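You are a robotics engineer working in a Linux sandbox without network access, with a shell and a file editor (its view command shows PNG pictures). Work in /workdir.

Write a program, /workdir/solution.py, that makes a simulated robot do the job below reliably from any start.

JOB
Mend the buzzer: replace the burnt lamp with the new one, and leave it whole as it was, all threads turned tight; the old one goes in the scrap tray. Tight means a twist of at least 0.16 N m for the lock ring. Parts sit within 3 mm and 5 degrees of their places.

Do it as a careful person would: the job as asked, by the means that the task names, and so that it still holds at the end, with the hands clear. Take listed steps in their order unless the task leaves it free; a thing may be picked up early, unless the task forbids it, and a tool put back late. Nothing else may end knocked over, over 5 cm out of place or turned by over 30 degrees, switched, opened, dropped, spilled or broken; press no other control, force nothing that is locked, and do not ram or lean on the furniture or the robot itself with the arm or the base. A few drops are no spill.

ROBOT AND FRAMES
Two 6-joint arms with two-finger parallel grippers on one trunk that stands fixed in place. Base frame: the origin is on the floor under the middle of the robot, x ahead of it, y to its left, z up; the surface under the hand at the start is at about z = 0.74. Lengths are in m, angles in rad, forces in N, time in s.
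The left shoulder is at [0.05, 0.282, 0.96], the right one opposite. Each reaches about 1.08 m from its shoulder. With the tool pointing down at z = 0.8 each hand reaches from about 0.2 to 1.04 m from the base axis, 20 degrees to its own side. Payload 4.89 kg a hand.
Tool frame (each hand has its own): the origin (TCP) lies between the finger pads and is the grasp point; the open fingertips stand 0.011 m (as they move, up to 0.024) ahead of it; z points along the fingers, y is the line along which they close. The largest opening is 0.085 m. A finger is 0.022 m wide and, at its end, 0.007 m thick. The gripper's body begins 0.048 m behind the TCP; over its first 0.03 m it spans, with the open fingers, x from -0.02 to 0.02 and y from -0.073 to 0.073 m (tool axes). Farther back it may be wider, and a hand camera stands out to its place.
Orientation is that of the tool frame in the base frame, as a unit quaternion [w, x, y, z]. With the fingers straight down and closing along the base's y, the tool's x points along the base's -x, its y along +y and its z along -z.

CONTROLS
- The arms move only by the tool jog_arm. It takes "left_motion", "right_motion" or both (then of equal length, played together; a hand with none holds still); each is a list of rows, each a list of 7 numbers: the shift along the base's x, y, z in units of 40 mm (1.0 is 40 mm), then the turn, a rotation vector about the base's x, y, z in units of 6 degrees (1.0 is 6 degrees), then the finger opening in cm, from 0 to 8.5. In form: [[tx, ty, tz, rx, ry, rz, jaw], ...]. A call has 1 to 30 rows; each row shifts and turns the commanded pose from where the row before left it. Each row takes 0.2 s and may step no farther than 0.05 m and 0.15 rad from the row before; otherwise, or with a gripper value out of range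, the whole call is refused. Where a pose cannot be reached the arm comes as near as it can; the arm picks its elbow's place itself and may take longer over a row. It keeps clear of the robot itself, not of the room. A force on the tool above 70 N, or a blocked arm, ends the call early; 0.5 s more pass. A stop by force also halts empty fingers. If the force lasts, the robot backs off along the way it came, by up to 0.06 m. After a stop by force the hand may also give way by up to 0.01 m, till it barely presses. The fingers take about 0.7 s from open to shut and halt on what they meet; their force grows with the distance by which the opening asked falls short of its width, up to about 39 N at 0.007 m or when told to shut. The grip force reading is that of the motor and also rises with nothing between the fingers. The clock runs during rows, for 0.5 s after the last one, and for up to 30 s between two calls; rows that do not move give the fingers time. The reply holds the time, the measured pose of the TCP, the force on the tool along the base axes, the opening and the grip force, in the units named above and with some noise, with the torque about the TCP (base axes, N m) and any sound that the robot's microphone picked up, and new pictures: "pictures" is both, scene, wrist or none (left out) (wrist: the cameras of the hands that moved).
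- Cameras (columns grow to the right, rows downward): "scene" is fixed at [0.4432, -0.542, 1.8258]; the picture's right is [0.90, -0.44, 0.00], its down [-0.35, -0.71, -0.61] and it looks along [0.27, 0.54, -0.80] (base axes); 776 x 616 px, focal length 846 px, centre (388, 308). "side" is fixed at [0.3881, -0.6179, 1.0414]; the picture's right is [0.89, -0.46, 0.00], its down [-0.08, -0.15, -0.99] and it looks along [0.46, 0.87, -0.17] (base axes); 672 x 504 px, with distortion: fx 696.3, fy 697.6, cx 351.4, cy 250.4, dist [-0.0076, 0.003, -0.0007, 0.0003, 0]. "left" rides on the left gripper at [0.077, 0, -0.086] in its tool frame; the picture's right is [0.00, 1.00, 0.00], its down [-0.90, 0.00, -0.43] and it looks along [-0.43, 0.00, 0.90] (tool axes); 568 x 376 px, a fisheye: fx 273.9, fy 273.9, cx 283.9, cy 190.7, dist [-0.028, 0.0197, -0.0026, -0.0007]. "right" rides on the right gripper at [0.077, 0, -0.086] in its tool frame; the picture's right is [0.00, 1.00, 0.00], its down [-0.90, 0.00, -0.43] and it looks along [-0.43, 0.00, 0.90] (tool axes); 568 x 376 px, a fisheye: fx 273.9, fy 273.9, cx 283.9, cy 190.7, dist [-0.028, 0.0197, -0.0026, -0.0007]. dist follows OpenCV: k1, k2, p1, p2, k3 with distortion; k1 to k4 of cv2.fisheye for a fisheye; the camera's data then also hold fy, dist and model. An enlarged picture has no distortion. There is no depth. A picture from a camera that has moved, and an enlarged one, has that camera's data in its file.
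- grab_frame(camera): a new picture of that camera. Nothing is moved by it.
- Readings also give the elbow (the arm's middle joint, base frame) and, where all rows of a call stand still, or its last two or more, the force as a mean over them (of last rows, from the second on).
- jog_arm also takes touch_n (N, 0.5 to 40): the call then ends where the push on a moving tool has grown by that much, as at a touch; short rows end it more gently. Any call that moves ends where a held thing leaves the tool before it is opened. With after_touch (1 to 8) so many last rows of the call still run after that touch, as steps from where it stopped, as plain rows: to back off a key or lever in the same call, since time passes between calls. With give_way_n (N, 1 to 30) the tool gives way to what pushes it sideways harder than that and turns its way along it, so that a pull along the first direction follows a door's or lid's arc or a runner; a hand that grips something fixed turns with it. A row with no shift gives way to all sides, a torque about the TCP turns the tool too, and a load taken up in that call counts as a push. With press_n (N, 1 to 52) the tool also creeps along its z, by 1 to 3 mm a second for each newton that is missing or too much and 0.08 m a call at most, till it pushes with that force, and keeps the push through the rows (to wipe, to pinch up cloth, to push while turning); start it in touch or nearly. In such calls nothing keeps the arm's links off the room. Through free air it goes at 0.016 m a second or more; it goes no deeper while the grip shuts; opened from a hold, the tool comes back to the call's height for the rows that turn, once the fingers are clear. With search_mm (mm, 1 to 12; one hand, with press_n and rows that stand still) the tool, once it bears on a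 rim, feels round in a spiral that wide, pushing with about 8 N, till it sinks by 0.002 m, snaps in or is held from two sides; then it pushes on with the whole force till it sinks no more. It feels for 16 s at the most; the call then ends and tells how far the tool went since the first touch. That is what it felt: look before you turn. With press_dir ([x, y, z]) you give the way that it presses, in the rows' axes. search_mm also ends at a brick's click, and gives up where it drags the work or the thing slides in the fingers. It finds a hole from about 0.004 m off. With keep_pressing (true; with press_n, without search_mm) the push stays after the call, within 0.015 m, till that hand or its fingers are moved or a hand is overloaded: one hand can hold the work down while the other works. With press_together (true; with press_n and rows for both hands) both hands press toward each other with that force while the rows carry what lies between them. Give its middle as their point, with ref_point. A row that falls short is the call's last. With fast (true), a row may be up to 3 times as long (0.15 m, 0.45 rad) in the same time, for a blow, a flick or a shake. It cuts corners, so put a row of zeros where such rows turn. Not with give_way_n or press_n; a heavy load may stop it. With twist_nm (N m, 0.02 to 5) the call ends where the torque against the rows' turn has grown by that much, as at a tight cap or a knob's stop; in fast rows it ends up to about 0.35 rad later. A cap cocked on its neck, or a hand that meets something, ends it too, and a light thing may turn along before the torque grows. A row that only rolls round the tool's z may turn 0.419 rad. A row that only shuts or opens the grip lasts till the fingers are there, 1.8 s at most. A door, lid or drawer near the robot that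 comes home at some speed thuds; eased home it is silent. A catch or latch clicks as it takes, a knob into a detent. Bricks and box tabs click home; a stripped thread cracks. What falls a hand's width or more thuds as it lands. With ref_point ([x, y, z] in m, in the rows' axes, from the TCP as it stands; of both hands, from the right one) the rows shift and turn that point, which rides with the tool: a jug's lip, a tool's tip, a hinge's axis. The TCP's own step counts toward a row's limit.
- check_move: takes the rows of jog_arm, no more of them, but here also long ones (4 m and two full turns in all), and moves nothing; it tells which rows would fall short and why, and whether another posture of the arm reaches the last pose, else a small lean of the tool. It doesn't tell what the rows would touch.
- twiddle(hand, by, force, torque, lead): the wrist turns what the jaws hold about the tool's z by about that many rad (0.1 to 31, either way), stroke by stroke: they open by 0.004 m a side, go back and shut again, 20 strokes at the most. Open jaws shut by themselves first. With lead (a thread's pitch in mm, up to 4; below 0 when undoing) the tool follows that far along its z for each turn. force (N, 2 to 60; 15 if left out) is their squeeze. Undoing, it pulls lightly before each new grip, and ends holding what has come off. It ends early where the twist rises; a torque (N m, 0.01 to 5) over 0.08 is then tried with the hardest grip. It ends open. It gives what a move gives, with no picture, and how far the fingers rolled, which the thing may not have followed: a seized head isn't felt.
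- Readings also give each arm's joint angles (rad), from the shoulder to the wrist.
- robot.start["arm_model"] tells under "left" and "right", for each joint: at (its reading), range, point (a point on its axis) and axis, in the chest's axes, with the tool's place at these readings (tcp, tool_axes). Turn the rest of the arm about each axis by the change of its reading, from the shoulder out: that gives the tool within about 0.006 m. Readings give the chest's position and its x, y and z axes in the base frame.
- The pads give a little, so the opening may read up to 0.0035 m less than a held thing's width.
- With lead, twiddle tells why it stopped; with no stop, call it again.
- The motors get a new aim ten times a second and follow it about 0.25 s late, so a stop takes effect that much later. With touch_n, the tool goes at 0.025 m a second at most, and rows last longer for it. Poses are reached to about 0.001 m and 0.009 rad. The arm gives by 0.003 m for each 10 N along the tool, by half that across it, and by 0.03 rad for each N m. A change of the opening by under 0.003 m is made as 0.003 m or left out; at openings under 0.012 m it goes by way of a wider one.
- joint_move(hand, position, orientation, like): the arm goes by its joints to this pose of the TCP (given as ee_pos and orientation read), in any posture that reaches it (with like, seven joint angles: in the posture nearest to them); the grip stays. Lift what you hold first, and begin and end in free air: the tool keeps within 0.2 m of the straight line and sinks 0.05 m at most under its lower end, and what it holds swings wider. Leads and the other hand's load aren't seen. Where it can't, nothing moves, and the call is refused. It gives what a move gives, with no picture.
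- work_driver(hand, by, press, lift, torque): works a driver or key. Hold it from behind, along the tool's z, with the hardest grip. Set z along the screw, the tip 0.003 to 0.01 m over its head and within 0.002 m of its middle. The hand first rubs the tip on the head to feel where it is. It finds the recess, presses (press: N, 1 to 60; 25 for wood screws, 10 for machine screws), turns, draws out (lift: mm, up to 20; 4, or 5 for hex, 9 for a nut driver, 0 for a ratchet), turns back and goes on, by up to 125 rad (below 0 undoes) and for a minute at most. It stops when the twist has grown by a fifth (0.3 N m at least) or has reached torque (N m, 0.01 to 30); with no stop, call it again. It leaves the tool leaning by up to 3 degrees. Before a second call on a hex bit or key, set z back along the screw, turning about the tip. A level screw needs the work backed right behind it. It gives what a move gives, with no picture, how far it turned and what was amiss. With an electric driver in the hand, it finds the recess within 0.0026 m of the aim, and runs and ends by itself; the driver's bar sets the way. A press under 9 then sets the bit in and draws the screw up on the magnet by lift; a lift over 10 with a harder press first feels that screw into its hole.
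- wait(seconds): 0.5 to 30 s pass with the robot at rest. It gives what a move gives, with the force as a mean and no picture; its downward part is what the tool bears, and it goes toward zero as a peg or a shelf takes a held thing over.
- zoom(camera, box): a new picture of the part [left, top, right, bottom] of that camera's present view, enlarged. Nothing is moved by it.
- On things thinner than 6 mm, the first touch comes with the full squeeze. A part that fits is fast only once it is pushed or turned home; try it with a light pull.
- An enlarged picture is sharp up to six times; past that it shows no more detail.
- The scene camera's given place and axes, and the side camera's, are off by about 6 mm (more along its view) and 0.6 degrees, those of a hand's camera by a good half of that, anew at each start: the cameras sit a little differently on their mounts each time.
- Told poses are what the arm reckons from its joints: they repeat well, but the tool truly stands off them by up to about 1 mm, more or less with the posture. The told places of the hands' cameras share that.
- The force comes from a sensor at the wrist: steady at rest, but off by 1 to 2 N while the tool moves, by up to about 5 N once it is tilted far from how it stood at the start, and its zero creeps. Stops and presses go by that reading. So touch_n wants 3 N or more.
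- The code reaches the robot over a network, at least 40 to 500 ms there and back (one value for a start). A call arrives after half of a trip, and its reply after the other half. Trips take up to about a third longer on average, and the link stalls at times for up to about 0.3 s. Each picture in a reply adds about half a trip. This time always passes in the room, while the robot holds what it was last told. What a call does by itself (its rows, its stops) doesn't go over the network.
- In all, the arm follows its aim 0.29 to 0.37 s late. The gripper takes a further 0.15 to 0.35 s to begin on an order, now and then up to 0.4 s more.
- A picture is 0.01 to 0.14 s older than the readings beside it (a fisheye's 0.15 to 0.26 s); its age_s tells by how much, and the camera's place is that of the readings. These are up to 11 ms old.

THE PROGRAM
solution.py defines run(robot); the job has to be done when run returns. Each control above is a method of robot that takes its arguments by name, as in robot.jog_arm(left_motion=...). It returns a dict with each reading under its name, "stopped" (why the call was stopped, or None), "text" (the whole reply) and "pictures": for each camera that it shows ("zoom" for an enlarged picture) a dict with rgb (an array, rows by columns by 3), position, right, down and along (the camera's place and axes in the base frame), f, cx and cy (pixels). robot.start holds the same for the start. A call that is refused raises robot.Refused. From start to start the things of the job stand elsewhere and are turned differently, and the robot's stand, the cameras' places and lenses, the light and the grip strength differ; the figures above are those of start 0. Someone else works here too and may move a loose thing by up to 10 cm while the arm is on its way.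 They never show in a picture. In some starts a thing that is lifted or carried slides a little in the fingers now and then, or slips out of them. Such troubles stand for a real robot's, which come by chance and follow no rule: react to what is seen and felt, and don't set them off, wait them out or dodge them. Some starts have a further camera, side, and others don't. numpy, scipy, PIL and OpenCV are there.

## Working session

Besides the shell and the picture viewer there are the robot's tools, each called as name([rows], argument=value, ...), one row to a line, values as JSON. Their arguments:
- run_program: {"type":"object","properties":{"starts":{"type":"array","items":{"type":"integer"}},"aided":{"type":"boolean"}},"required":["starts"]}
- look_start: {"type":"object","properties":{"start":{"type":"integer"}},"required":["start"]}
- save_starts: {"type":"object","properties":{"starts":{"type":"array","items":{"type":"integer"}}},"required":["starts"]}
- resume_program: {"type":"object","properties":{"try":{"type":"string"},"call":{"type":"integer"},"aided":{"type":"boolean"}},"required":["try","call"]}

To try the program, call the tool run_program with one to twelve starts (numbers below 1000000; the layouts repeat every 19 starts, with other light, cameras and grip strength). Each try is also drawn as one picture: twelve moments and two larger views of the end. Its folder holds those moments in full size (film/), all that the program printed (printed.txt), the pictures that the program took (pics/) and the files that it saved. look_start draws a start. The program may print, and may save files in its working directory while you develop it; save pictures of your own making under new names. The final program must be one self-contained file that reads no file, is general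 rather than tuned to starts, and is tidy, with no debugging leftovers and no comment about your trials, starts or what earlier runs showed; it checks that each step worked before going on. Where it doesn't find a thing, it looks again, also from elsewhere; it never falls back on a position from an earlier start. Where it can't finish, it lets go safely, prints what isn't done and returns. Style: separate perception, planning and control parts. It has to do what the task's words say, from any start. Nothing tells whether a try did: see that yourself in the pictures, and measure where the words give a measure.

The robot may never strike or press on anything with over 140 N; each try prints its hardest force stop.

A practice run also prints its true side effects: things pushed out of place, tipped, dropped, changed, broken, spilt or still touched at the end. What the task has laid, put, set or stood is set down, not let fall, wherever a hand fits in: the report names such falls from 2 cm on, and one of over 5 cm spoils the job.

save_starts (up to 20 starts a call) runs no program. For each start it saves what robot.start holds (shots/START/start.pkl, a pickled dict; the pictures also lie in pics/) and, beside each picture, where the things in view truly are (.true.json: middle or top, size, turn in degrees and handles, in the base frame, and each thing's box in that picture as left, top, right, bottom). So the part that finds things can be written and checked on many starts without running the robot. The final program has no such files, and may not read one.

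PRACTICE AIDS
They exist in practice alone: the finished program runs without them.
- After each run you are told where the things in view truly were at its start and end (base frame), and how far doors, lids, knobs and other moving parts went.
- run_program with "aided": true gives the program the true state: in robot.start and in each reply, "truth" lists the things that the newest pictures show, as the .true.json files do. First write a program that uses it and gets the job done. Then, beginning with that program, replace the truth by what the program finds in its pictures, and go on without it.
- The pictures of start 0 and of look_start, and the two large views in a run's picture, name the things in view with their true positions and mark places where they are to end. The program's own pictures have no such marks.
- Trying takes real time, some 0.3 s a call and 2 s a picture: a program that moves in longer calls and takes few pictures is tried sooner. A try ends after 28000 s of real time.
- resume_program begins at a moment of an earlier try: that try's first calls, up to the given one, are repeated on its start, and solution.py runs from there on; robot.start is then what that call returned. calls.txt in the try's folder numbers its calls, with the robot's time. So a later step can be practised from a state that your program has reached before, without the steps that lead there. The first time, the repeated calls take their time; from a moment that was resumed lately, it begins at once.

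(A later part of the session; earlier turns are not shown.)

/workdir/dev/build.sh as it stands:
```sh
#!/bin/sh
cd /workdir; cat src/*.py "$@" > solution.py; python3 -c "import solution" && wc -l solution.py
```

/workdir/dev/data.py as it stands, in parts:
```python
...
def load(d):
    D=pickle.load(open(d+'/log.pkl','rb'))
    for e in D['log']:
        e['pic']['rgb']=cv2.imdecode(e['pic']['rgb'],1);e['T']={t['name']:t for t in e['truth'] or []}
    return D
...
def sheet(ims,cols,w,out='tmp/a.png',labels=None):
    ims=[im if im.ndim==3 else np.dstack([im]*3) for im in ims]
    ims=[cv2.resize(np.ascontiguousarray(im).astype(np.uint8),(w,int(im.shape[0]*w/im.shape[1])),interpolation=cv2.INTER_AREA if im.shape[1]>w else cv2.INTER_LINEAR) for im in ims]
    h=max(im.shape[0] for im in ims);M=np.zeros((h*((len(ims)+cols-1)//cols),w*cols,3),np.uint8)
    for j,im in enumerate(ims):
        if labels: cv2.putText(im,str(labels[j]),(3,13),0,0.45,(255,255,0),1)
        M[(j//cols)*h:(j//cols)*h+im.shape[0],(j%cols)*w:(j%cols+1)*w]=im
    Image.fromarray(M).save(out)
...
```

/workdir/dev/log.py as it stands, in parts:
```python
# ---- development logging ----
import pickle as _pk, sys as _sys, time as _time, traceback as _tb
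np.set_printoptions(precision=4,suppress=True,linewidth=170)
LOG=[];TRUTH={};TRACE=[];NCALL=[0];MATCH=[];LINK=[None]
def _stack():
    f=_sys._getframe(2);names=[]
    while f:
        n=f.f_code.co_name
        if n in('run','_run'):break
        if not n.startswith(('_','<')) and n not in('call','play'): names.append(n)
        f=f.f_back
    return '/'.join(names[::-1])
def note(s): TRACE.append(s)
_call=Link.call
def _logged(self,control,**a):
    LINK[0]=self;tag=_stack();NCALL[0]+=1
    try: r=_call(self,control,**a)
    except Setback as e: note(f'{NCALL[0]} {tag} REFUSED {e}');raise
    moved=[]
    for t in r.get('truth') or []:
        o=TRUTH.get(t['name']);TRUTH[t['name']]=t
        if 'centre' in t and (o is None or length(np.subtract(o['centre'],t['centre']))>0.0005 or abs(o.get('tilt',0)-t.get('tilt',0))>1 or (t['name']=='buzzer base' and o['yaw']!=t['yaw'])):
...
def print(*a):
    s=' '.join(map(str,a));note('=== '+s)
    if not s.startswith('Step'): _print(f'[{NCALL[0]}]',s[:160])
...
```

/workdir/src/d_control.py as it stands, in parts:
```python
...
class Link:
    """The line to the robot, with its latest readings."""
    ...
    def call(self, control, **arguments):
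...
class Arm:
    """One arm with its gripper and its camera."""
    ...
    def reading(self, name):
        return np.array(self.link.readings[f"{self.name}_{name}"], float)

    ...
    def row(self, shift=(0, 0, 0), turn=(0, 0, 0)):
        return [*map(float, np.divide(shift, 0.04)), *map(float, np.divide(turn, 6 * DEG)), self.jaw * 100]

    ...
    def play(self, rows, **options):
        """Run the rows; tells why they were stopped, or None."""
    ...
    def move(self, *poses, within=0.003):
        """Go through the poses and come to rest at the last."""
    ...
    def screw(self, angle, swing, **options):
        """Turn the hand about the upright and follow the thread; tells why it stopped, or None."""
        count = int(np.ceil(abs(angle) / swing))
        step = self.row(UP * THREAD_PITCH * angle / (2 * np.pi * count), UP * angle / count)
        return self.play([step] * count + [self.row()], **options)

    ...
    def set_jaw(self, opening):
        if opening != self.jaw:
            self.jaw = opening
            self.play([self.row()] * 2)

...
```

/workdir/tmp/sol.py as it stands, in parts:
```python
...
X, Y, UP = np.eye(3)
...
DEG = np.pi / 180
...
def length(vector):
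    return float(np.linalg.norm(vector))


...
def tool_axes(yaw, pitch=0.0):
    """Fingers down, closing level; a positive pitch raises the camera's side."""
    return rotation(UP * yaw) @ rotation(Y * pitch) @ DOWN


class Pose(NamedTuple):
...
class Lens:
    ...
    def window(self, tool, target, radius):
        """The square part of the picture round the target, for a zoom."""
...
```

resume_program(try="030_start2005", call=350, aided=true)

```text
start 2005: the program ran to its end; ended at 1001 s after 59 calls; force stops 0; side effects: buzz base is still touched; buzz ring is still touched; picture: runs/031_start2005/film.png
truly, at the start (base frame, m): red dome middle [0.735, 0.05, 0.811], turned -90.0 degrees; new lamp middle [0.643, -0.11, 0.747], turned -101.0 degrees; lock ring middle [0.735, 0.05, 0.79], turned -90.0 degrees; buzz scrap top [0.649, 0.229, 0.744], turned -118.0 degrees; lamp holder middle [0.602, -0.048, 0.748], turned -81.0 degrees; scrap tray middle [0.649, 0.229, 0.754], turned -118.0 degrees; buzzer base middle [0.735, 0.05, 0.768], turned -90.0 degrees
truly, at the end (base frame, m): red dome middle [0.735, 0.049, 0.811], turned -88.0 degrees; new lamp middle [0.735, 0.049, 0.804], turned -100.0 degrees; lock ring middle [0.735, 0.049, 0.79], turned -93.0 degrees; burnt lamp middle [0.638, 0.228, 0.752], turned 62.0 degrees; buzz scrap top [0.649, 0.229, 0.744], turned -118.0 degrees; buzzer base middle [0.735, 0.049, 0.768], turned -91.0 degrees; scrap tray middle [0.649, 0.229, 0.754], turned -118.0 degrees; lamp holder middle [0.602, -0.048, 0.748], turned -81.0 degrees; leaflet middle [0.956, 0.104, 0.873], turned -83.0 degrees
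72:0.84/57.6/r-92d-88b-90 71:0.78/58.0/r-92d-88b-90 70:0.79/58.4/r-92d-88b-90 68:0.75/58.4/r-92d-88b-90 67:0.72/58.8/r-92d-88b-90 66:0.73/58.8/r-92d-88b-90 65:0.68/59.2/r-92d-88b-90 64:0.66/59.2/r-92d-88b-90 62:0.64/59.2/r-92d-88b-90 61:0.61/59.6/r-92d-88b-90 60:0.56/59.6/r-92d-88b-90 58:0.53/59.6/r-92d-88b-90 57:0.51/59.6/r-92d-88b-90 56:0.45/59.6/r-92d-88b-90 55:0.41/59.6/r-92d-88b-90 53:0.36/59.2/r-92d-88b-90 52:0.31/59.2/r-92d-88b-90 51:0.27/59.2/r-92d-88b-90 50:0.25/58.8/r-92d-88b-90 48:0.21/58.8/r-92d-88b-90 47:0.08/58.4/r-92d-88b-90 46:0.08/58.4/r-92d-88b-90 45:0.07/58.0/r-92d-88b-90 43:0.13/57.6/r-92d-88b-90 43:0.54/57.6/r-92d-88b-90 42:0.74/57.6/r-93d-88b-90 41:0.78/58.0/r-93d-88b-90 40:0.73/58.4/r-93d-88b-90 39:0.83/58.4/r-93d-88b-90 37:0.82/58.8/r-93d-88b-90 36:0.47/58.8/r-93d-88b-90 35:0.61/59.2/r-93d-88b-90 33:0.67/59.2/r-93d-88b-91 32:0.61/59.2/r-93d-88b-91 31:0.60/59.6/r-93d-88b-91 30:0.56/59.6/r-93d-88b-91 28:0.53/59.6/r-93d-88b-91 27:0.45/59.6/r-93d-88b-91 26:0.44/59.6/r-93d-88b-91 25:0.34/59.6/r-93d-88b-91 23:0.32/59.2/r-93d-88b-91 22:0.34/59.2/r-93d-88b-91 21:0.30/59.2/r-93d-88b-91 20:0.24/58.8/r-93d-88b-91 18:0.21/58.8/r-93d-88b-91 17:0.10/58.4/r-93d-88b-91 16:0.09/58.4/r-92d-88b-91 14:0.07/58.0/r-92d-88b-91 13:0.12/57.6/r-93d-88b-91 13:0.55/57.6/r-93d-88b-91 12:0.77/57.6/r-93d-88b-91 11:0.75/58.0/r-93d-88b-91 10:0.79/58.4/r-93d-88b-91 8:0.82/58.4/r-93d-88b-91 7:0.70/58.8/r-93d-88b-91 6:0.72/58.8/r-93d-88b-91 5:0.67/59.2/r-93d-88b-91 4:0.61/59.2/r-93d-88b-91
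```

```bash
cd /workdir; grep -h -o "heard[^]]*" runs/030_*/trace.txt runs/027_*/trace.txt | sort | uniq -c; for r in 030_start2011 027_start22 030_start2004; do echo $r; grep "screw_ring_down" runs/$r/trace.txt | grep "screw \|grip/" | sed -E 's/^([0-9]+) t=\S+ (\S+) R p=\[\S+ \S+ (\S+)\] yaw=(\S+) lean=\S+ F=(\[.*\]) Tz=(\S+) w=(\S+) g=(\S+)( STOP)?(\[[^>]*)?/\1 z\3 y\4 F\5 T\6 w\7\9/' | cut -c1-120 | sed 's/z0.8/z/; s/w0.0/w/; s/, /,/g' | tail -n +11 | paste -sd'|' ; done
```

```text
     24 heard: pop'
     24 heard: snap'
030_start2011
297 z075 y135 F[2.6,0.9,1.6] T0.01 w577|298 z069 y-0 F[-1.7,-3.4,1.6] T-0.01 w577|301 z067 y135 F[0.0,2.9,0.6] T-0.01 w597|302 z058 y0 F[2.5,0.4,0.4] T-0.02 w597|305 z076 y135 F[-0.6,2.4,1.9] T0.01 w577|306 z069 y16 F[3.1,1.4,0.8] T-0.17 w577 STOP|309 z075 y90 F[-1.4,2.3,1.4] T0.0 w597|310 z075 y89 F[-1.9,1.9,2.3] T0.18 w597|311 z076 y88 F[-1.6,1.9,1.9] T0.19 w597|312 z075 y87 F[-2.0,2.1,1.9] T0.21 w597|313 z075 y86 F[-2.3,1.8,1.5] T0.23 w597|314 z074 y84 F[3.3,1.0,1.0] T0.22 w597|315 z074 y83 F[3.9,1.3,1.4] T0.25 w597|316 z074 y82 F[4.0,0.9,1.8] T0.25 w597|317 z074 y81 F[3.2,0.6,2.2] T0.29 w597|318 z073 y79 F[4.6,1.7,1.5] T0.04 w597|319 z073 y78 F[-1.0,1.8,2.6] T0.05 w597|320 z073 y77 F[2.8,1.0,2.2] T0.05 w597|321 z073 y76 F[3.7,1.0,0.9] T0.03 w597|322 z073 y75 F[4.2,0.7,1.1] T0.02 w597|323 z073 y73 F[3.1,0.8,2.3] T-0.03 w597|324 z073 y72 F[3.8,0.6,2.0] T0.02 w597|325 z072 y71 F[3.7,0.6,2.0] T0.03 w597|326 z072 y69 F[3.2,0.9,2.4] T0.05 w597|327 z072 y68 F[3.9,1.1,1.1] T0.06 w597|328 z072 y68 F[4.3,1.1,1.0] T0.05 w597|329 z072 y66 F[3.5,0.7,1.5] T0.04 w597|330 z072 y65 F[3.3,0.8,1.1] T0.04 w597|331 z072 y64 F[3.3,1.1,1.8] T0.05 w597|332 z072 y62 F[4.1,0.8,0.9] T0.04 w597|333 z072 y61 F[3.1,0.0,2.2] T0.02 w597|334 z072 y60 F[3.9,1.1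,0.7] T0.05 w597|335 z071 y59 F[5.7,0.3,0.2] T-0.02 w597|336 z071 y57 F[5.0,0.4,0.9] T-0.02 w597|337 z07 y56 F[1.9,1.2,2.6] T0.03 w597|338 z07 y55 F[4.8,0.1,0.8] T-0.02 w597|339 z069 y54 F[0.9,1.1,2.9] T0.04 w597|342 z085 y135 F[-1.3,2.3,1.5] T0.01 w585|343 z083 y111 F[-1.3,0.7,-0.1] T-0.4 w577 STOP|347 z083 y90 F[0.7,-2.3,1.0] T-0.05 w593|348 z082 y89 F[3.0,1.2,0.0] T0.19 w593|349 z081 y88 F[-0.7,-1.5,2.4] T0.17 w589|350 z082 y87 F[-0.5,1.8,1.8] T0.14 w589|351 z082 y85 F[0.1,-1.4,2.2] T-0.06 w585|352 z081 y84 F[-1.2,0.7,0.7] T-0.08 w585|353 z081 y83 F[-0.5,1.8,1.4] T-0.03 w581|354 z08 y82 F[1.1,1.4,0.7] T0.0 w577|355 z079 y81 F[1.6,1.0,2.5] T0.47 w577|356 z078 y80 F[-1.6,2.0,1.7] T0.39 w577|357 z077 y79 F[-1.3,1.4,2.7] T0.62 w577
027_start22
300 z062 y135 F[-3.3,2.2,0.0] T0.01 w575|301 z055 y-0 F[1.7,-0.3,0.3] T0.0 w575 >> lock ring[0.735,0.0,0.791]y45.0t0|304 z063 y135 F[1.1,0.4,0.0] T0.0 w595|305 z052 y0 F[-0.8,-3.7,-0.1] T0.05 w595 >> lock ring[0.735,0.0,0.79]y-90.0t0|309 z068 y135 F[-2.3,1.5,2.2] T0.0 w575|310 z061 y17 F[2.3,0.1,-0.2] T-0.14 w575 STOP|313 z066 y90 F[-4.3,-1.6,2.0] T0.03 w595|314 z065 y89 F[-4.5,-1.8,1.8] T0.18 w595|315 z065 y88 F[-5.1,-1.8,2.0] T0.2 w595|316 z065 y86 F[-5.1,-1.6,2.0] T0.17 w595|317 z065 y85 F[-4.9,-1.8,2.3] T0.22 w595|318 z065 y84 F[-4.8,-1.6,1.6] T0.22 w595|319 z064 y83 F[-5.6,-2.1,1.7] T0.26 w595|320 z064 y82 F[-5.3,-2.2,1.9] T0.24 w595|321 z064 y81 F[-4.3,-1.3,2.0] T0.27 w595|322 z064 y80 F[-5.2,-1.7,1.8] T0.28 w595|323 z063 y78 F[-4.3,-1.2,1.9] T0.06 w595|324 z063 y77 F[-5.8,-1.5,2.6] T0.06 w595|325 z063 y76 F[-5.2,-1.3,2.5] T0.06 w595|326 z063 y74 F[-5.6,-2.0,3.1] T0.05 w595|327 z063 y73 F[-4.5,-2.0,1.4] T0.08 w595|328 z063 y72 F[-5.8,-2.4,2.5] T0.03 w595|329 z063 y71 F[-5.6,-2.2,2.3] T0.04 w595|330 z063 y69 F[-4.8,-1.8,1.2] T0.03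 w595|331 z063 y68 F[-5.1,-1.6,2.0] T0.04 w595|332 z063 y67 F[-4.4,-1.0,1.6] T0.04 w595|333 z063 y66 F[-5.2,-1.3,1.9] T0.05 w595|334 z063 y65 F[-5.2,-1.4,2.9] T0.06 w595|335 z063 y63 F[-4.6,-1.6,1.8] T0.08 w595|336 z063 y63 F[-4.6,-1.9,2.5] T0.28 w595|337 z062 y62 F[-2.8,1.1,1.3] T0.35 w592|338 z063 y60 F[-3.6,-0.8,-0.1] T0.31 w592|339 z062 y59 F[-2.6,1.1,-0.1] T0.3 w592|340 z063 y58 F[-3.0,0.9,0.4] T0.24 w587|341 z062 y57 F[-3.4,0.7,1.5] T0.19 w587|342 z063 y55 F[-3.3,0.8,-0.2] T0.08 w585|343 z063 y54 F[-2.4,1.4,2.2] T0.05 w585|346 z077 y135 F[-2.2,1.4,1.6] T0.01 w587|347 z076 y135 F[1.5,0.5,0.2] T-0.11 w587 STOP|351 z062 y90 F[1.2,-0.1,-0.2] T0.04 w592|352 z062 y90 F[1.4,0.9,-0.1] T0.33 w592|353 z063 y88 F[1.6,0.3,0.3] T0.29 w592|354 z063 y87 F[1.9,0.0,0.0] T0.22 w587|355 z062 y85 F[1.8,0.5,1.5] T0.08 w585|356 z062 y84 F[1.6,-0.2,0.1] T0.07 w585|357 z062 y83 F[1.7,-0.4,1.5] T0.05 w58|358 z062 y82 F[1.2,0.2,2.3] T0.07 w58|359 z062 y81 F[1.8,0.1,0.6] T0.54 w575|360 z062 y81 F[-2.8,1.7,0.3] T0.69 w575
030_start2004
313 z064 y135 F[-0.4,-0.5,2.3] T-0.01 w577|314 z054 y-0 F[0.7,-1.3,0.1] T-0.03 w577|317 z067 y135 F[0.6,0.2,1.5] T0.03 w597|318 z059 y0 F[1.7,0.5,0.3] T0.0 w597|321 z057 y135 F[1.0,0.3,-0.1] T-0.02 w577|322 z05 y0 F[1.0,-1.9,0.5] T-0.03 w577|325 z067 y135 F[-3.9,1.2,2.0] T-0.03 w597|326 z064 y96 F[-2.6,-2.3,1.0] T-0.04 w589 STOP|329 z069 y90 F[0.5,-0.3,2.9] T0.0 w577|330 z068 y89 F[3.3,0.3,0.5] T0.04 w577|331 z068 y88 F[-0.7,-0.7,3.1] T0.04 w577|332 z068 y86 F[-1.8,-1.0,3.8] T0.04 w577|333 z068 y85 F[0.1,-0.1,1.6] T0.04 w577|334 z068 y84 F[2.8,0.1,1.3] T0.11 w577|335 z065 y83 F[1.6,-0.7,2.1] T0.11 w577|336 z063 y82 F[-1.7,-0.9,4.0] T0.19 w577|337 z061 y81 F[-2.7,-3.5,1.2] T0.21 w577|338 z059 y80 F[-3.2,-3.5,0.4] T0.29 w577|339 z058 y79 F[-2.8,-3.0,0.2] T0.27 w577|340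 z058 y78 F[-1.0,-3.1,0.4] T0.31 w577|341 z056 y77 F[-0.1,-3.3,0.1] T0.57 w577
```

```bash
cd /workdir && grep -n "take_off_ring" runs/030_start2005/trace.txt | sed -n 8,18p | cut -c1-200; cat > dev/e_tight.py <<'E'

def _arm(robot):
    link=Link.__new__(Link);link.robot=robot;link.readings=robot.start;link.heard=''
    robot.start.setdefault('pictures',{}).update(robot.grab_frame(camera='right')['pictures'])
    return link,Arm(link,'right')
def _steps(link,arm,n,deg):
    out=[];last=None
    for k in range(n):
        arm.screw(deg*DEG,abs(deg)/2*DEG)
        T={t['name']:t for t in link.readings.get('truth') or []}
        g=lambda n:int(T[n]['yaw']) if n in T else None
        rest=f"d{g('red dome')}b{g('buzzer base')}z{T['lock ring']['centre'][2]}w{arm.opening*1000:.1f}"
        out.append(f"{g('lock ring')}:{arm.twist:.2f}{rest*(rest!=last)}{link.heard}");link.heard='';last=rest
    print(' '.join(out))
def run(robot):
    link,arm=_arm(robot);arm.jaw=0.074
    arm.move(Pose(np.array([.735,.05,.805]),tool_axes(45*DEG)),within=0.001)
    arm.set_jaw(0.054)
    _steps(link,arm,30,2)
    _steps(link,arm,36,-2)
E
dev/build.sh dev/e_tight.py
```

```text
65:87 t=170.7 take_off_ring/reach_for_ring/brace/feel L p=[0.6923, 0.1241, 0.8093] yaw=-90 lean=45 F=[0.1, 2.1, -0.2] Tz=0.09 w=0.0 g=22.4
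66:88 t=173.1 take_off_ring/reach_for_ring/brace/feel L p=[0.6926, 0.1235, 0.8019] yaw=-90 lean=45 F=[0.4, 1.8, 0.3] Tz=0.09 w=0.0 g=17.6 STOP[stopped in row 7 (left hand): the force on the tool chang
67:89 t=175.7 take_off_ring/reach_for_ring/brace/press_down L p=[0.6925, 0.1238, 0.8017] yaw=-90 lean=46 F=[-4.3, 1.4, 19.1] Tz=0.03 w=0.0 g=18.0
68:90 t=180.2 take_off_ring/reach_for_ring/feel R p=[0.7344, 0.0499, 0.8351] yaw=-0 lean=0 F=[0.3, 0.1, 0.6] Tz=0.0 w=0.0744 g=0.1
69:91 t=184.4 take_off_ring/reach_for_ring/feel R p=[0.734, 0.0495, 0.8043] yaw=-0 lean=0 F=[0.2, 0.2, 0.9] Tz=0.0 w=0.0744 g=0.1
70:92 t=186.2 take_off_ring/grip_ring/move R p=[0.735, 0.0506, 0.8061] yaw=-0 lean=0 F=[-0.1, 0.1, 0.1] Tz=0.0 w=0.0744 g=0.1
71:93 t=188.9 take_off_ring/grip_ring/grip/set_jaw R p=[0.735, 0.0503, 0.8066] yaw=-0 lean=0 F=[-2.9, -0.3, 1.8] Tz=0.01 w=0.0596 g=28.0
72:94 t=194.9 take_off_ring/screw R p=[0.7349, 0.0502, 0.8071] yaw=135 lean=0 F=[-2.7, 0.7, 0.9] Tz=-0.01 w=0.0596 g=28.1
73:95 t=196.6 take_off_ring/feel R p=[0.7348, 0.0502, 0.8071] yaw=135 lean=0 F=[3.0, 2.6, -0.1] Tz=0.03 w=0.0596 g=27.6 STOP[stopped in row 4 (right hand): the force on the tool changed by as much as 
74:96 t=198.5 take_off_ring/grip_ring/set_jaw R p=[0.735, 0.0501, 0.8071] yaw=135 lean=0 F=[0.2, -0.2, 0.1] Tz=0.01 w=0.0748 g=0.1
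75:97 t=203.8 take_off_ring/grip_ring/move R p=[0.7352, 0.0499, 0.8073] yaw=0 lean=0 F=[0.2, 0.1, 0.4] Tz=0.01 w=0.0748 g=0.1
2145 solution.py
```

resume_program(try="030_start2005", call=92, aided=true)

```text
start 2005: the program ran to its end; ended at 305 s after 70 calls; force stops 0; side effects: buzz base is still touched; buzz ring is still touched; picture: runs/032_start2005/film.png
truly, at the start (base frame, m): red dome middle [0.735, 0.05, 0.811], turned -90.0 degrees; new lamp middle [0.643, -0.11, 0.747], turned -101.0 degrees; lock ring middle [0.735, 0.05, 0.79], turned -90.0 degrees; buzz scrap top [0.649, 0.229, 0.744], turned -118.0 degrees; lamp holder middle [0.602, -0.048, 0.748], turned -81.0 degrees; scrap tray middle [0.649, 0.229, 0.754], turned -118.0 degrees; buzzer base middle [0.735, 0.05, 0.768], turned -90.0 degrees
truly, at the end (base frame, m): red dome middle [0.736, 0.05, 0.811], turned -90.0 degrees; new lamp middle [0.643, -0.11, 0.747], turned -101.0 degrees; lock ring middle [0.735, 0.05, 0.79], turned -102.0 degrees; buzz scrap top [0.649, 0.229, 0.744], turned -118.0 degrees; buzzer base middle [0.735, 0.05, 0.768], turned -90.0 degrees; scrap tray middle [0.649, 0.229, 0.754], turned -118.0 degrees; lamp holder middle [0.602, -0.048, 0.748], turned -81.0 degrees; leaflet middle [0.956, 0.104, 0.873], turned -83.0 degrees
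-89:-0.27d-90b-90z0.79w57.6 -87:-0.30 -85:-0.28 -82:-0.03 -80:0.04 -78:-0.03 -76:-0.02 -74:-0.03 -72:-0.03 -70:-0.03 -68:-0.02 -66:-0.08 -64:-0.06 -62:-0.03 -60:-0.02 -58:-0.03 -56:-0.02 -54:-0.03 -52:-0.03 -50:-0.03 -48:-0.03 -46:-0.03 -44:-0.02 -42:-0.02 -40:-0.01 -38:-0.04 -36:-0.03 -34:-0.04 -32:-0.03 -30:-0.03
-32:0.04d-90b-90z0.79w57.6 -33:0.04 -36:0.02 -38:0.03 -40:0.03 -42:0.02 -44:0.04 -46:0.05 -48:0.04 -50:0.04 -52:0.04 -54:0.02 -56:0.02 -58:0.04 -60:0.03 -62:0.03 -64:0.03 -66:0.02 -68:0.05 -70:-0.02 -72:0.04 -74:0.01 -76:-0.03 -78:0.02 -80:0.04 -82:-0.01 -84:0.04 -86:-0.04 -88:0.04 -90:0.05 -92:0.01 -94:-0.03 -96:0.01 -98:0.00 -100:0.00 -102:0.02
```

```bash
cd /workdir; python3 - <<'E'
s=open('/workdir/dev/e_tight.py').read()
s=s[:s.index('def run(robot):')]+'''def _scatter(link,arm,tag):
    v=[]
    for k in range(6):
        arm.play([arm.row()]);v.append(arm.twist)
    link.call('wait',seconds=2.0)
    print(tag,v,'mean',arm.twist,'g',arm.reading('grasp_force'))
def _regrip(link,arm,turn=0,jaw=0.054):
    arm.set_jaw(0.074)
    if turn: arm.screw(turn*DEG,0.1)
    link.call('wait',seconds=1.0)
    arm.set_jaw(jaw)
def run(robot):
    link,arm=_arm(robot);arm.jaw=0.074
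    arm.move(Pose(np.array([.735,.05,.805]),tool_axes(75*DEG)),within=0.001)
    arm.set_jaw(0.054);_scatter(link,arm,'gripped')
    _steps(link,arm,3,1);_scatter(link,arm,'loaded')
    _steps(link,arm,12,1);_scatter(link,arm,'after')
    _regrip(link,arm);_steps(link,arm,4,1);_scatter(link,arm,'regripped')
    for k in range(6):
        _regrip(link,arm);_steps(link,arm,5,-2);_scatter(link,arm,'cw')
    _steps(link,arm,6,-1)
    _regrip(link,arm);_steps(link,arm,16,1);_scatter(link,arm,'undo')
'''
open('/workdir/dev/e_tight.py','w').write(s)
E
dev/build.sh dev/e_tight.py
```

```text
2161 solution.py
```

resume_program(try="030_start2005", call=92, aided=true)

```text
start 2005: the program ran to its end; ended at 486 s after 175 calls; force stops 0; side effects: buzz base is still touched; buzz ring is still touched; picture: runs/033_start2005/film.png
truly, at the start (base frame, m): red dome middle [0.735, 0.05, 0.811], turned -90.0 degrees; new lamp middle [0.643, -0.11, 0.747], turned -101.0 degrees; lock ring middle [0.735, 0.05, 0.79], turned -90.0 degrees; buzz scrap top [0.649, 0.229, 0.744], turned -118.0 degrees; lamp holder middle [0.602, -0.048, 0.748], turned -81.0 degrees; scrap tray middle [0.649, 0.229, 0.754], turned -118.0 degrees; buzzer base middle [0.735, 0.05, 0.768], turned -90.0 degrees
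truly, at the end (base frame, m): red dome middle [0.736, 0.049, 0.811], turned -90.0 degrees; new lamp middle [0.643, -0.11, 0.747], turned -101.0 degrees; lock ring middle [0.735, 0.05, 0.79], turned -74.0 degrees; buzz scrap top [0.649, 0.229, 0.744], turned -118.0 degrees; buzzer base middle [0.735, 0.05, 0.768], turned -90.0 degrees; scrap tray middle [0.649, 0.229, 0.754], turned -118.0 degrees; lamp holder middle [0.602, -0.048, 0.748], turned -81.0 degrees; leaflet middle [0.956, 0.104, 0.873], turned -83.0 degrees
gripped [0.01, 0.0, 0.0, 0.01, 0.01, 0.01] mean 0.02 g 16.8
-90:-0.27d-90b-90z0.79w57.6 -88:-0.31 -88:-0.27
loaded [-0.29, -0.29, -0.21, -0.2, -0.18, -0.17] mean -0.17 g 16.6
-87:-0.28d-90b-90z0.79w57.6 -86:-0.27 -85:-0.27 -84:-0.27 -82:-0.01 -82:-0.03 -81:-0.02 -80:-0.03 -79:-0.01 -78:-0.02 -77:-0.01 -76:-0.02
after [-0.03, -0.03, -0.03, -0.02, -0.03, -0.03] mean -0.02 g 16.7
-75:-0.03d-90b-90z0.79w57.6 -73:-0.04 -72:-0.04 -71:-0.04
regripped [-0.04, -0.03, -0.03, -0.03, -0.01, -0.03] mean -0.04 g 16.5
-73:0.02d-90b-90z0.79w57.6 -75:0.03 -77:0.00 -79:0.01 -81:0.03
cw [0.03, 0.02, 0.05, 0.02, 0.01, 0.01] mean 0.02 g 16.5
-83:0.03d-90b-90z0.79w57.6 -85:0.04 -87:0.28 -88:0.29 -90:0.42
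cw [0.42, 0.43, 0.36, 0.32, 0.31, 0.32] mean 0.24 g 16.9
-90:0.63d-90b-90z0.79w58.0 -90:0.64d-90b-90z0.79w58.4 -90:0.54d-90b-90z0.79w58.8 -90:0.51d-90b-90z0.79w59.2 -90:0.49
cw [0.47, 0.43, 0.47, 0.37, 0.36, 0.38] mean 0.41 g 18.5
-90:0.40d-90b-90z0.79w59.6 -90:0.37 -90:0.32 -90:0.31 -90:0.25d-90b-90z0.79w59.2
cw [0.24, 0.21, 0.19, 0.21, 0.18, 0.16] mean 0.14 g 16.3
-90:0.21d-90b-90z0.79w59.2 -90:0.18d-90b-90z0.79w58.8 -90:-0.02d-90b-90z0.79w58.4 -90:0.07d-90b-90z0.79w58.0 -90:0.41d-90b-90z0.79w57.6
cw [0.43, 0.41, 0.37, 0.34, 0.3, 0.33] mean 0.33 g 14.9
-90:0.62d-90b-90z0.79w58.0 -90:0.62d-90b-90z0.79w58.4 -90:0.52d-90b-90z0.79w58.8 -90:0.51d-90b-90z0.79w59.2 -90:0.49
cw [0.49, 0.47, 0.38, 0.45, 0.37, 0.44] mean 0.41 g 18.3
-90:0.48d-90b-90z0.79w59.2 -90:0.41d-90b-90z0.79w59.6 -90:0.37 -90:0.40 -90:0.39 -90:0.34
-90:-0.31d-90b-90z0.79w59.6 -88:0.01 -87:0.01 -86:0.02 -85:-0.04 -85:0.02 -83:0.03 -82:-0.01 -81:-0.04 -80:-0.05 -79:-0.03 -78:-0.03 -77:-0.03 -76:-0.05 -75:0.02 -74:-0.01
undo [-0.06, -0.04, 0.02, -0.05, 0.01, -0.05] mean -0.05 g 16.7
```

```bash
cd /workdir
python3 - <<'E'
s=open('/workdir/dev/e_tight.py').read()
s=s[:s.index('def run(robot):')]+'''
C=np.array([.735,.05,.805])
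def _ring(link):
    y=[t for t in link.readings['truth'] if t['name']=='lock ring'][0]['yaw']
    b=[t for t in link.readings['truth'] if t['name']=='buzzer base'][0]
    C[:2]=b['centre'][:2]
    return (y-b['yaw']+120)%360-120     # degrees short of the seat
def _at(arm,yaw,dz=0):
    arm.set_jaw(0.074);arm.move(Pose(C+UP*dz,tool_axes(yaw*DEG)),within=0.001)
def _loosen(link,arm,to=90):
    a=_ring(link);_at(arm,(a+15)%30-15);arm.set_jaw(0.0);arm.screw((to-a)*DEG,0.2);return _ring(link)
def _trial(link,arm,flat,jaw,swing,dz=0,**opt):
    a=_loosen(link,arm,75);_at(arm,120+(a+15*flat)%30,dz);arm.set_jaw(jaw)
    s=arm.screw(-125*DEG,swing,twist_nm=0.1,**opt)
    return f"{_ring(link):.0f}{'' if s else '!'}/{arm.twist:.2f}/g{float(arm.reading('grasp_force')):.0f}{link.heard}"
def _twid(link,arm,flat,force):
    a=_loosen(link,arm,75);_at(arm,60+(a+15*flat)%30)
    r=link.call('twiddle',hand='right',by=2.6,force=force,lead=2);arm.jaw=0.07
    return f"{_ring(link):.0f}{link.heard}"
def run(robot):
    link,arm=_arm(robot);arm.jaw=0.074
    for name,f in [('now',lambda k:_trial(link,arm,k,0.056,0.14)),('slow',lambda k:_trial(link,arm,k,0.056,0.03)),
        ('firm',lambda k:_trial(link,arm,k,0.0,0.14)),('light',lambda k:_trial(link,arm,k,0.0572 if k else 0.0592,0.08)),
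        ('press8',lambda k:_trial(link,arm,k,0.056,0.1,press_n=8)),('high',lambda k:_trial(link,arm,k,0.056,0.1,dz=0.006)),
        ('tw15',lambda k:_twid(link,arm,k,15)),('tw6',lambda k:_twid(link,arm,k,6))]:
        try: print(name,'flats',*[f(1) for _ in range(3)],'corners',*[f(0) for _ in range(3)])
        except Setback as e: print(name,e)
'''
open('/workdir/dev/e_tight.py','w').write(s)
E
dev/build.sh dev/e_tight.py
```

```text
2177 solution.py
```

resume_program(try="030_start2005", call=92, aided=true)

```text
start 2005: the program ran to its end; ended at 1587 s after 395 calls; force stops 0; side effects: buzz base is still touched; picture: runs/034_start2005/film.png
truly, at the start (base frame, m): red dome middle [0.735, 0.05, 0.811], turned -90.0 degrees; new lamp middle [0.643, -0.11, 0.747], turned -101.0 degrees; lock ring middle [0.735, 0.05, 0.79], turned -90.0 degrees; buzz scrap top [0.649, 0.229, 0.744], turned -118.0 degrees; lamp holder middle [0.602, -0.048, 0.748], turned -81.0 degrees; scrap tray middle [0.649, 0.229, 0.754], turned -118.0 degrees; buzzer base middle [0.735, 0.05, 0.768], turned -90.0 degrees
truly, at the end (base frame, m): red dome middle [0.73, 0.046, 0.811], turned -94.0 degrees; new lamp middle [0.643, -0.11, 0.747], turned -101.0 degrees; lock ring middle [0.731, 0.047, 0.789], turned -151.0 degrees; buzz scrap top [0.649, 0.229, 0.744], turned -118.0 degrees; buzzer base middle [0.731, 0.047, 0.768], turned -94.0 degrees; scrap tray middle [0.649, 0.229, 0.754], turned -118.0 degrees; lamp holder middle [0.602, -0.048, 0.748], turned -81.0 degrees; leaflet middle [0.956, 0.104, 0.873], turned -83.0 degrees
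now flats 21/-0.02/g18 4/-0.29/g16 4/-0.28/g16 corners 7/-0.03/g19 5/-0.29/g16 8/-0.02/g17
slow flats 5/-0.32/g17 5/-0.30/g17 5/-0.28/g16 corners -38/-0.10/g16 -38/-0.13/g18 -38/-0.11/g19
firm flats -40/-0.19/g28 -39/-0.13/g28 -42/-0.22/g28 corners -41/-0.18/g28 -41/-0.19/g28 -41/-0.19/g28
light flats -38/-0.09/g15 -38/-0.10/g19 -42/-0.22/g16 corners 57!/0.00/g0 47!/-0.03/g1 69!/-0.02/g0
press8 flats -40/-0.16/g17 -40/-0.17/g19 -38/-0.08/g18 corners -39/-0.14/g19 -39/-0.13/g16 -38/-0.10/g16
high flats -41/-0.21/g16 -41/-0.19/g19 -40/-0.17/g17 corners -40/-0.16/g18 -40/-0.15/g18 -40/-0.19/g18
tw15 flats -60 -60 -59 corners -59 -59 -59
tw6 flats -58 -59 -58 corners -58 -58 -57
```

```bash
cd /workdir
ls runs/034_start2005 runs/034_start2005/pics runs/030_start2005/pics | head -30; sed -n 1,5p runs/034_start2005/calls.txt; python3 - <<'E'
s=open('/workdir/dev/e_tight.py').read()
s=s[:s.index('def run(robot):')]+'''
import pickle
PICS=[]
def _shoot(link,arm,tag):
    left=Arm(link,'left')
    box=left.lens.window(left.pose,np.array([C[0],C[1],.805]),0.04)
    p=link.call('zoom',camera='left',box=box)['pictures']['zoom']
    PICS.append((tag,_ring(link),p,link.readings['truth']))
def run(robot):
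    link,arm=_arm(robot);arm.jaw=0.074
    robot.start['pictures'].update(robot.grab_frame(camera='left')['pictures'])
    _shoot(link,arm,'initial');over=0
    for k in range(16):
        r=_trial(link,arm,k%2,0.056,0.14 if k<4 else 0.03);print(k,r,end='; ')
        _at(arm,0);_shoot(link,arm,r)
        over+=_ring(link)<-20
        _loosen(link,arm,75);_at(arm,0);_shoot(link,arm,'loose')
        if over==3:break
    pickle.dump(PICS,open('pics.pkl','wb'))
'''
open('/workdir/dev/e_tight.py','w').write(s)
E
dev/build.sh dev/e_tight.py
```

```text
runs/030_start2005/pics:
000_left.json
000_left.png
000_right.json
000_right.png
000_scene.json
000_scene.png
000_side.json
000_side.png
006_left.json
006_left.png
007_right.json
007_right.png
013_left.json
013_left.png
014_right.json
014_right.png
021_zoom.json
021_zoom.png
025_zoom.json
025_zoom.png
029_zoom.json
029_zoom.png
032_zoom.json
032_zoom.png
036_zoom.json
036_zoom.png
041_zoom.json
041_zoom.png
048_zoom.json
1 0.3 s check_move
2 2.8 s jog_arm
3 3.2 s check_move
4 5.7 s jog_arm
5 6.1 s grab_frame
2188 solution.py
```

resume_program(try="030_start2005", call=92, aided=true)

```text
start 2005: the program ran to its end; ended at 313 s after 53 calls; force stops 0; side effects: buzz base is still touched; picture: runs/035_start2005/film.png
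truly, at the start (base frame, m): red dome middle [0.735, 0.05, 0.811], turned -90.0 degrees; new lamp middle [0.643, -0.11, 0.747], turned -101.0 degrees; lock ring middle [0.735, 0.05, 0.79], turned -90.0 degrees; buzz scrap top [0.649, 0.229, 0.744], turned -118.0 degrees; lamp holder middle [0.602, -0.048, 0.748], turned -81.0 degrees; scrap tray middle [0.649, 0.229, 0.754], turned -118.0 degrees; buzzer base middle [0.735, 0.05, 0.768], turned -90.0 degrees
truly, at the end (base frame, m): red dome middle [0.735, 0.051, 0.811], turned -90.0 degrees; new lamp middle [0.643, -0.11, 0.747], turned -101.0 degrees; lock ring middle [0.735, 0.05, 0.79], turned -15.0 degrees; buzz scrap top [0.649, 0.229, 0.744], turned -118.0 degrees; buzzer base middle [0.735, 0.05, 0.768], turned -90.0 degrees; scrap tray middle [0.649, 0.229, 0.754], turned -118.0 degrees; lamp holder middle [0.602, -0.048, 0.748], turned -81.0 degrees; leaflet middle [0.956, 0.104, 0.873], turned -83.0 degrees
0 -37/-0.07/g16; solution.py:1494: RuntimeWarning: invalid value encountered in divide
  step = self.row(UP * THREAD_PITCH * angle / (2 * np.pi * count), UP * angle / count)
1 -39/-0.14/g17; 2 -38/-0.09/g17;
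```

```bash
cd /workdir && python3 - <<'E'
import sys;sys.path.insert(0,'dev')
from data import *
P=pickle.load(open('runs/035_start2005/pics.pkl','rb'))
print([(t,a) for t,a,_,_ in P]);print(P[0][3]);print(P[1][3])
sheet([p['rgb'] for _,_,p,_ in P[:6]],3,520,labels=[t for t,_,_,_ in P])
E
```

```text
[('initial', 0.0), ('-37/-0.07/g16', -37.0), ('loose', 75.0), ('-39/-0.14/g17', -39.0), ('loose', 75.0), ('-38/-0.09/g17', -38.0), ('loose', 75.0)]
[{'name': 'red dome', 'centre': [0.735, 0.05, 0.811], 'size': [0.049, 0.049, 0.042], 'yaw': -90.0, 'tilt': 0, 'foot_top_z': [0.79, 0.832]}, {'name': 'new lamp', 'centre': [0.643, -0.11, 0.747], 'size': [0.015, 0.015, 0.036], 'yaw': -101.0, 'tilt': 90, 'foot_top_z': [0.739, 0.756]}, {'name': 'lock ring', 'centre': [0.735, 0.05, 0.79], 'size': [0.06, 0.06, 0.017], 'yaw': -90.0, 'tilt': 0, 'foot_top_z': [0.781, 0.798]}, {'name': 'buzz scrap', 'top': [0.649, 0.229, 0.744], 'size': [0.122, 0.092], 'yaw': -118.0}, {'name': 'buzzer base', 'centre': [0.735, 0.05, 0.768], 'size': [0.15, 0.12, 0.056], 'yaw': -90.0, 'tilt': 0, 'foot_top_z': [0.74, 0.796]}, {'name': 'scrap tray', 'centre': [0.649, 0.229, 0.754], 'size': [0.13, 0.1, 0.028], 'yaw': -118.0, 'tilt': 0, 'foot_top_z': [0.74, 0.768]}, {'name': 'lamp holder', 'centre': [0.602, -0.048, 0.748], 'size': [0.11, 0.05, 0.016], 'yaw': -81.0, 'tilt': 0, 'foot_top_z': [0.74, 0.756]}, {'name': 'leaflet', 'centre': [0.956, 0.104, 0.873], 'size': [0.42, 0.193, 0.265], 'yaw': -83.0, 'tilt': 0, 'foot_top_z': [0.74, 1.005]}]
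[{'name': 'red dome', 'centre': [0.735, 0.051, 0.811], 'size': [0.049, 0.049, 0.042], 'yaw': -90.0, 'tilt': 0, 'foot_top_z': [0.79, 0.832]}, {'name': 'new lamp', 'centre': [0.643, -0.11, 0.747], 'size': [0.015, 0.015, 0.036], 'yaw': -101.0, 'tilt': 90, 'foot_top_z': [0.739, 0.756]}, {'name': 'lock ring', 'centre': [0.735, 0.05, 0.789], 'size': [0.06, 0.06, 0.017], 'yaw': -127.0, 'tilt': 0, 'foot_top_z': [0.781, 0.798]}, {'name': 'buzz scrap', 'top': [0.649, 0.229, 0.744], 'size': [0.122, 0.092], 'yaw': -118.0}, {'name': 'buzzer base', 'centre': [0.735, 0.05, 0.768], 'size': [0.15, 0.12, 0.056], 'yaw': -90.0, 'tilt': 0, 'foot_top_z': [0.74, 0.796]}, {'name': 'scrap tray', 'centre': [0.649, 0.229, 0.754], 'size': [0.13, 0.1, 0.028], 'yaw': -118.0, 'tilt': 0, 'foot_top_z': [0.74, 0.768]}, {'name': 'lamp holder', 'centre': [0.602, -0.048, 0.748], 'size': [0.11, 0.05, 0.016], 'yaw': -81.0, 'tilt': 0, 'foot_top_z': [0.74, 0.756]}, {'name': 'leaflet', 'centre': [0.956, 0.104, 0.873], 'size': [0.42, 0.193, 0.265], 'yaw': -83.0, 'tilt': 0, 'foot_top_z': [0.74, 1.005]}]
```

View /workdir/tmp/a.png

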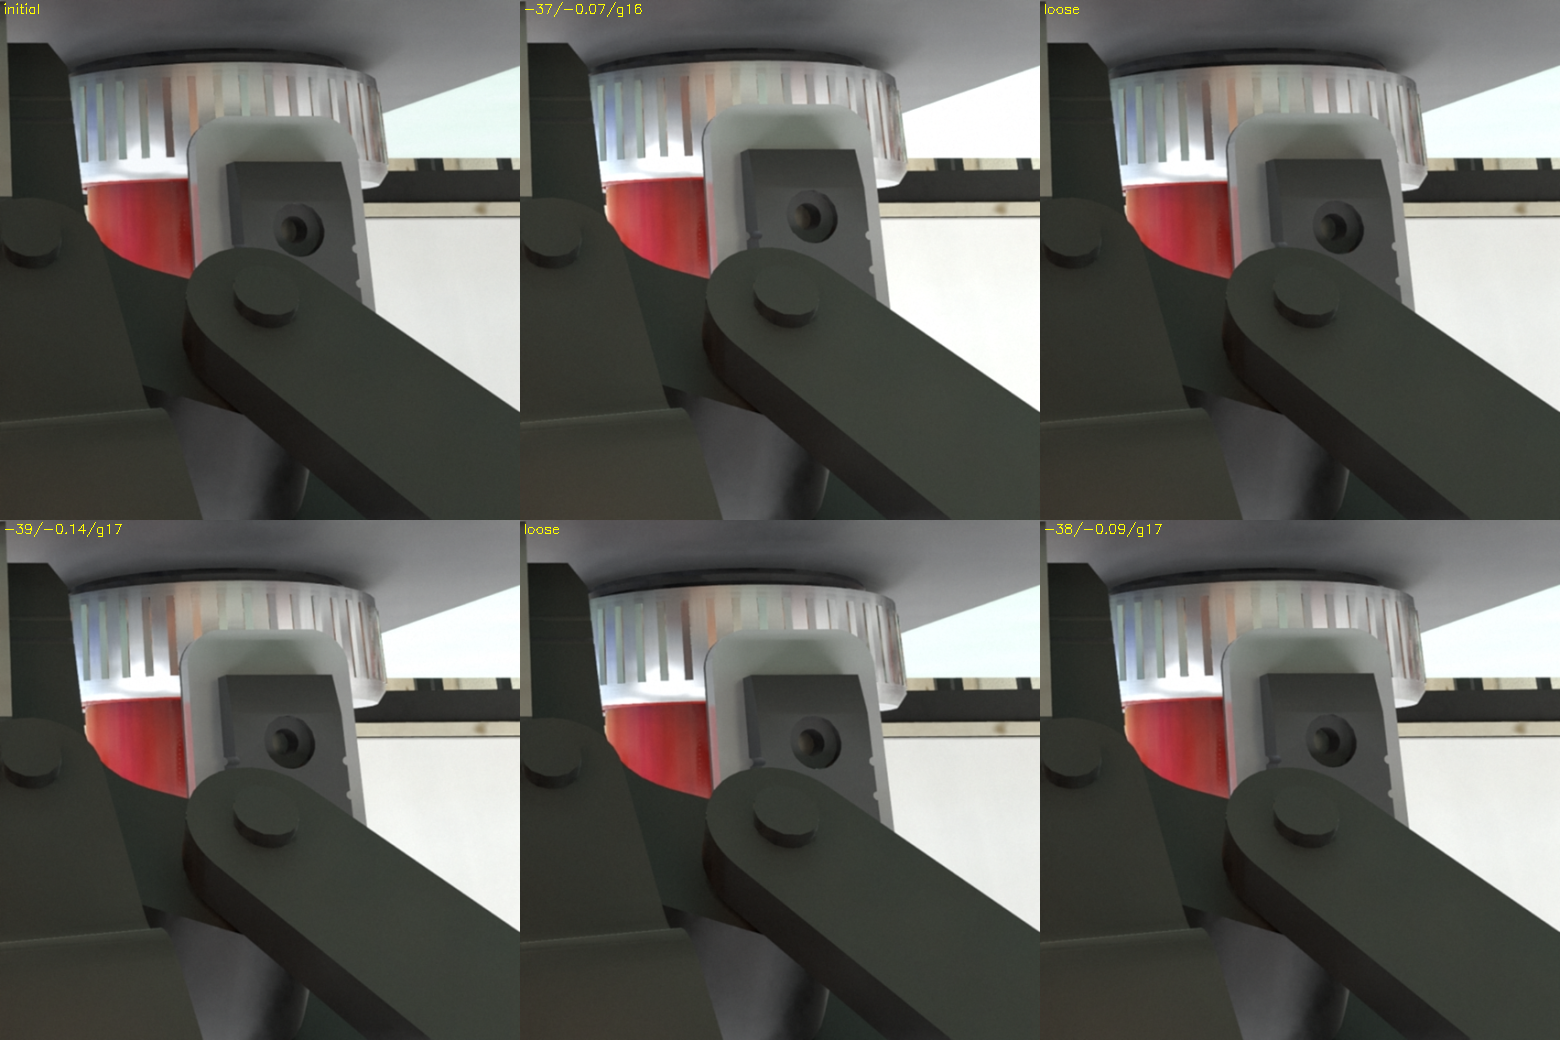

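```bash
cd /workdir && python3 - <<'E'
import sys;sys.path.insert(0,'dev')
from data import *
P=pickle.load(open('runs/035_start2005/pics.pkl','rb'))
N=P[0][2]['rgb'].shape[0];k=N/520;print(N)
def edge(im,x0,x1,y0,y1,T=False):
    a=cv2.GaussianBlur(im.astype(np.float32),(0,0),1)
    if T:a=a.transpose(1,0,2)
    a=a[int(y0*k):int(y1*k),int(x0*k):int(x1*k)]
    g=np.abs(np.diff(a,axis=0)).sum(axis=2)**3
    return ((g*np.arange(len(g))[:,None]).sum(0)/g.sum(0)).mean()/k
ref=None
for t,a,p,_ in P:
    im=p['rgb']
    v=np.array([edge(im,150,300,56,70),edge(im,95,170,172,190),edge(im,130,175,250,285),edge(im,160,280,42,53),edge(im,400,500,150,166),edge(im,100,150,65,88,True)])
    ref=v if ref is None else ref
    print(f'{t:16s}{a:6.0f}',((v-ref)/6.3).round(3),'(ring foot, ring top, dome top, neck foot, background, ring side) mm')
E
```

```text
568
initial              0 [0. 0. 0. 0. 0. 0.] (ring foot, ring top, dome top, neck foot, background, ring side) mm
-37/-0.07/g16      -37 [-0.218 -0.193  0.     0.001  0.014  0.047] (ring foot, ring top, dome top, neck foot, background, ring side) mm
loose               75 [ 0.397  0.435 -0.002 -0.019 -0.012  0.068] (ring foot, ring top, dome top, neck foot, background, ring side) mm
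-39/-0.14/g17      -39 [-0.246 -0.23   0.001 -0.024 -0.025 -0.   ] (ring foot, ring top, dome top, neck foot, background, ring side) mm
loose               75 [ 0.381  0.414 -0.001 -0.029 -0.055  0.086] (ring foot, ring top, dome top, neck foot, background, ring side) mm
-38/-0.09/g17      -38 [-0.25  -0.238 -0.003 -0.032 -0.063  0.042] (ring foot, ring top, dome top, neck foot, background, ring side) mm
loose               75 [ 0.415  0.423 -0.003 -0.002 -0.011  0.073] (ring foot, ring top, dome top, neck foot, background, ring side) mm
```

```bash
cd /workdir; python3 - <<'E'
s=open('/workdir/dev/e_tight.py').read()
s=s[:s.index('import pickle')]+'''
def _loaded(link,arm,flat,shift,swing=0.1):
    a=_loosen(link,arm,76);_at(arm,120+(a+15*flat)%30);arm.set_jaw(0.056)
    arm.play([arm.row(np.array(shift)/2000)]*2+[arm.row()]*2);F=arm.reading('force')
    s=arm.screw(-125*DEG,swing,twist_nm=0.1)
    return f"{_ring(link):.0f}{'' if s else '!'}/F{length(F):.0f}{link.heard}"
def _few(link,arm,n,deg,until=9):
    out=[]
    for k in range(n):
        arm.screw(deg*DEG,abs(deg)/2*DEG);out.append(f'{_ring(link):.0f}:{arm.twist:.2f}{link.heard}')
        if abs(arm.twist)>until:break
    return ' '.join(out)
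def run(robot):
    link,arm=_arm(robot);arm.jaw=0.074
    for name,sh in [('none',(0,0,0)),('x+',(1.2,0,0)),('x-',(-1.2,0,0)),('y+',(0,1.5,0)),('pull',(0,0,2)),('push',(0,0,-4)),('none',(0,0,0))]:
        try: print(name,'flats',*[_loaded(link,arm,1,sh) for _ in range(2)],'corners',*[_loaded(link,arm,0,sh) for _ in range(2)])
        except Setback as e: print(name,e)
    for k in range(3):
        _loaded(link,arm,1,(0,0,0))
        _at(arm,60+(_ring(link)+15)%30);arm.set_jaw(0.0);print('tighten',_few(link,arm,25,-1.2,0.5))
        _at(arm,30+(_ring(link)+15)%30);link.call('wait',seconds=10);arm.set_jaw(0.0);print('undo',_few(link,arm,8,0.6),'|',_few(link,arm,14,5))
'''
open('/workdir/dev/e_tight.py','w').write(s)
E
dev/build.sh dev/e_tight.py
```

```text
2191 solution.py
```

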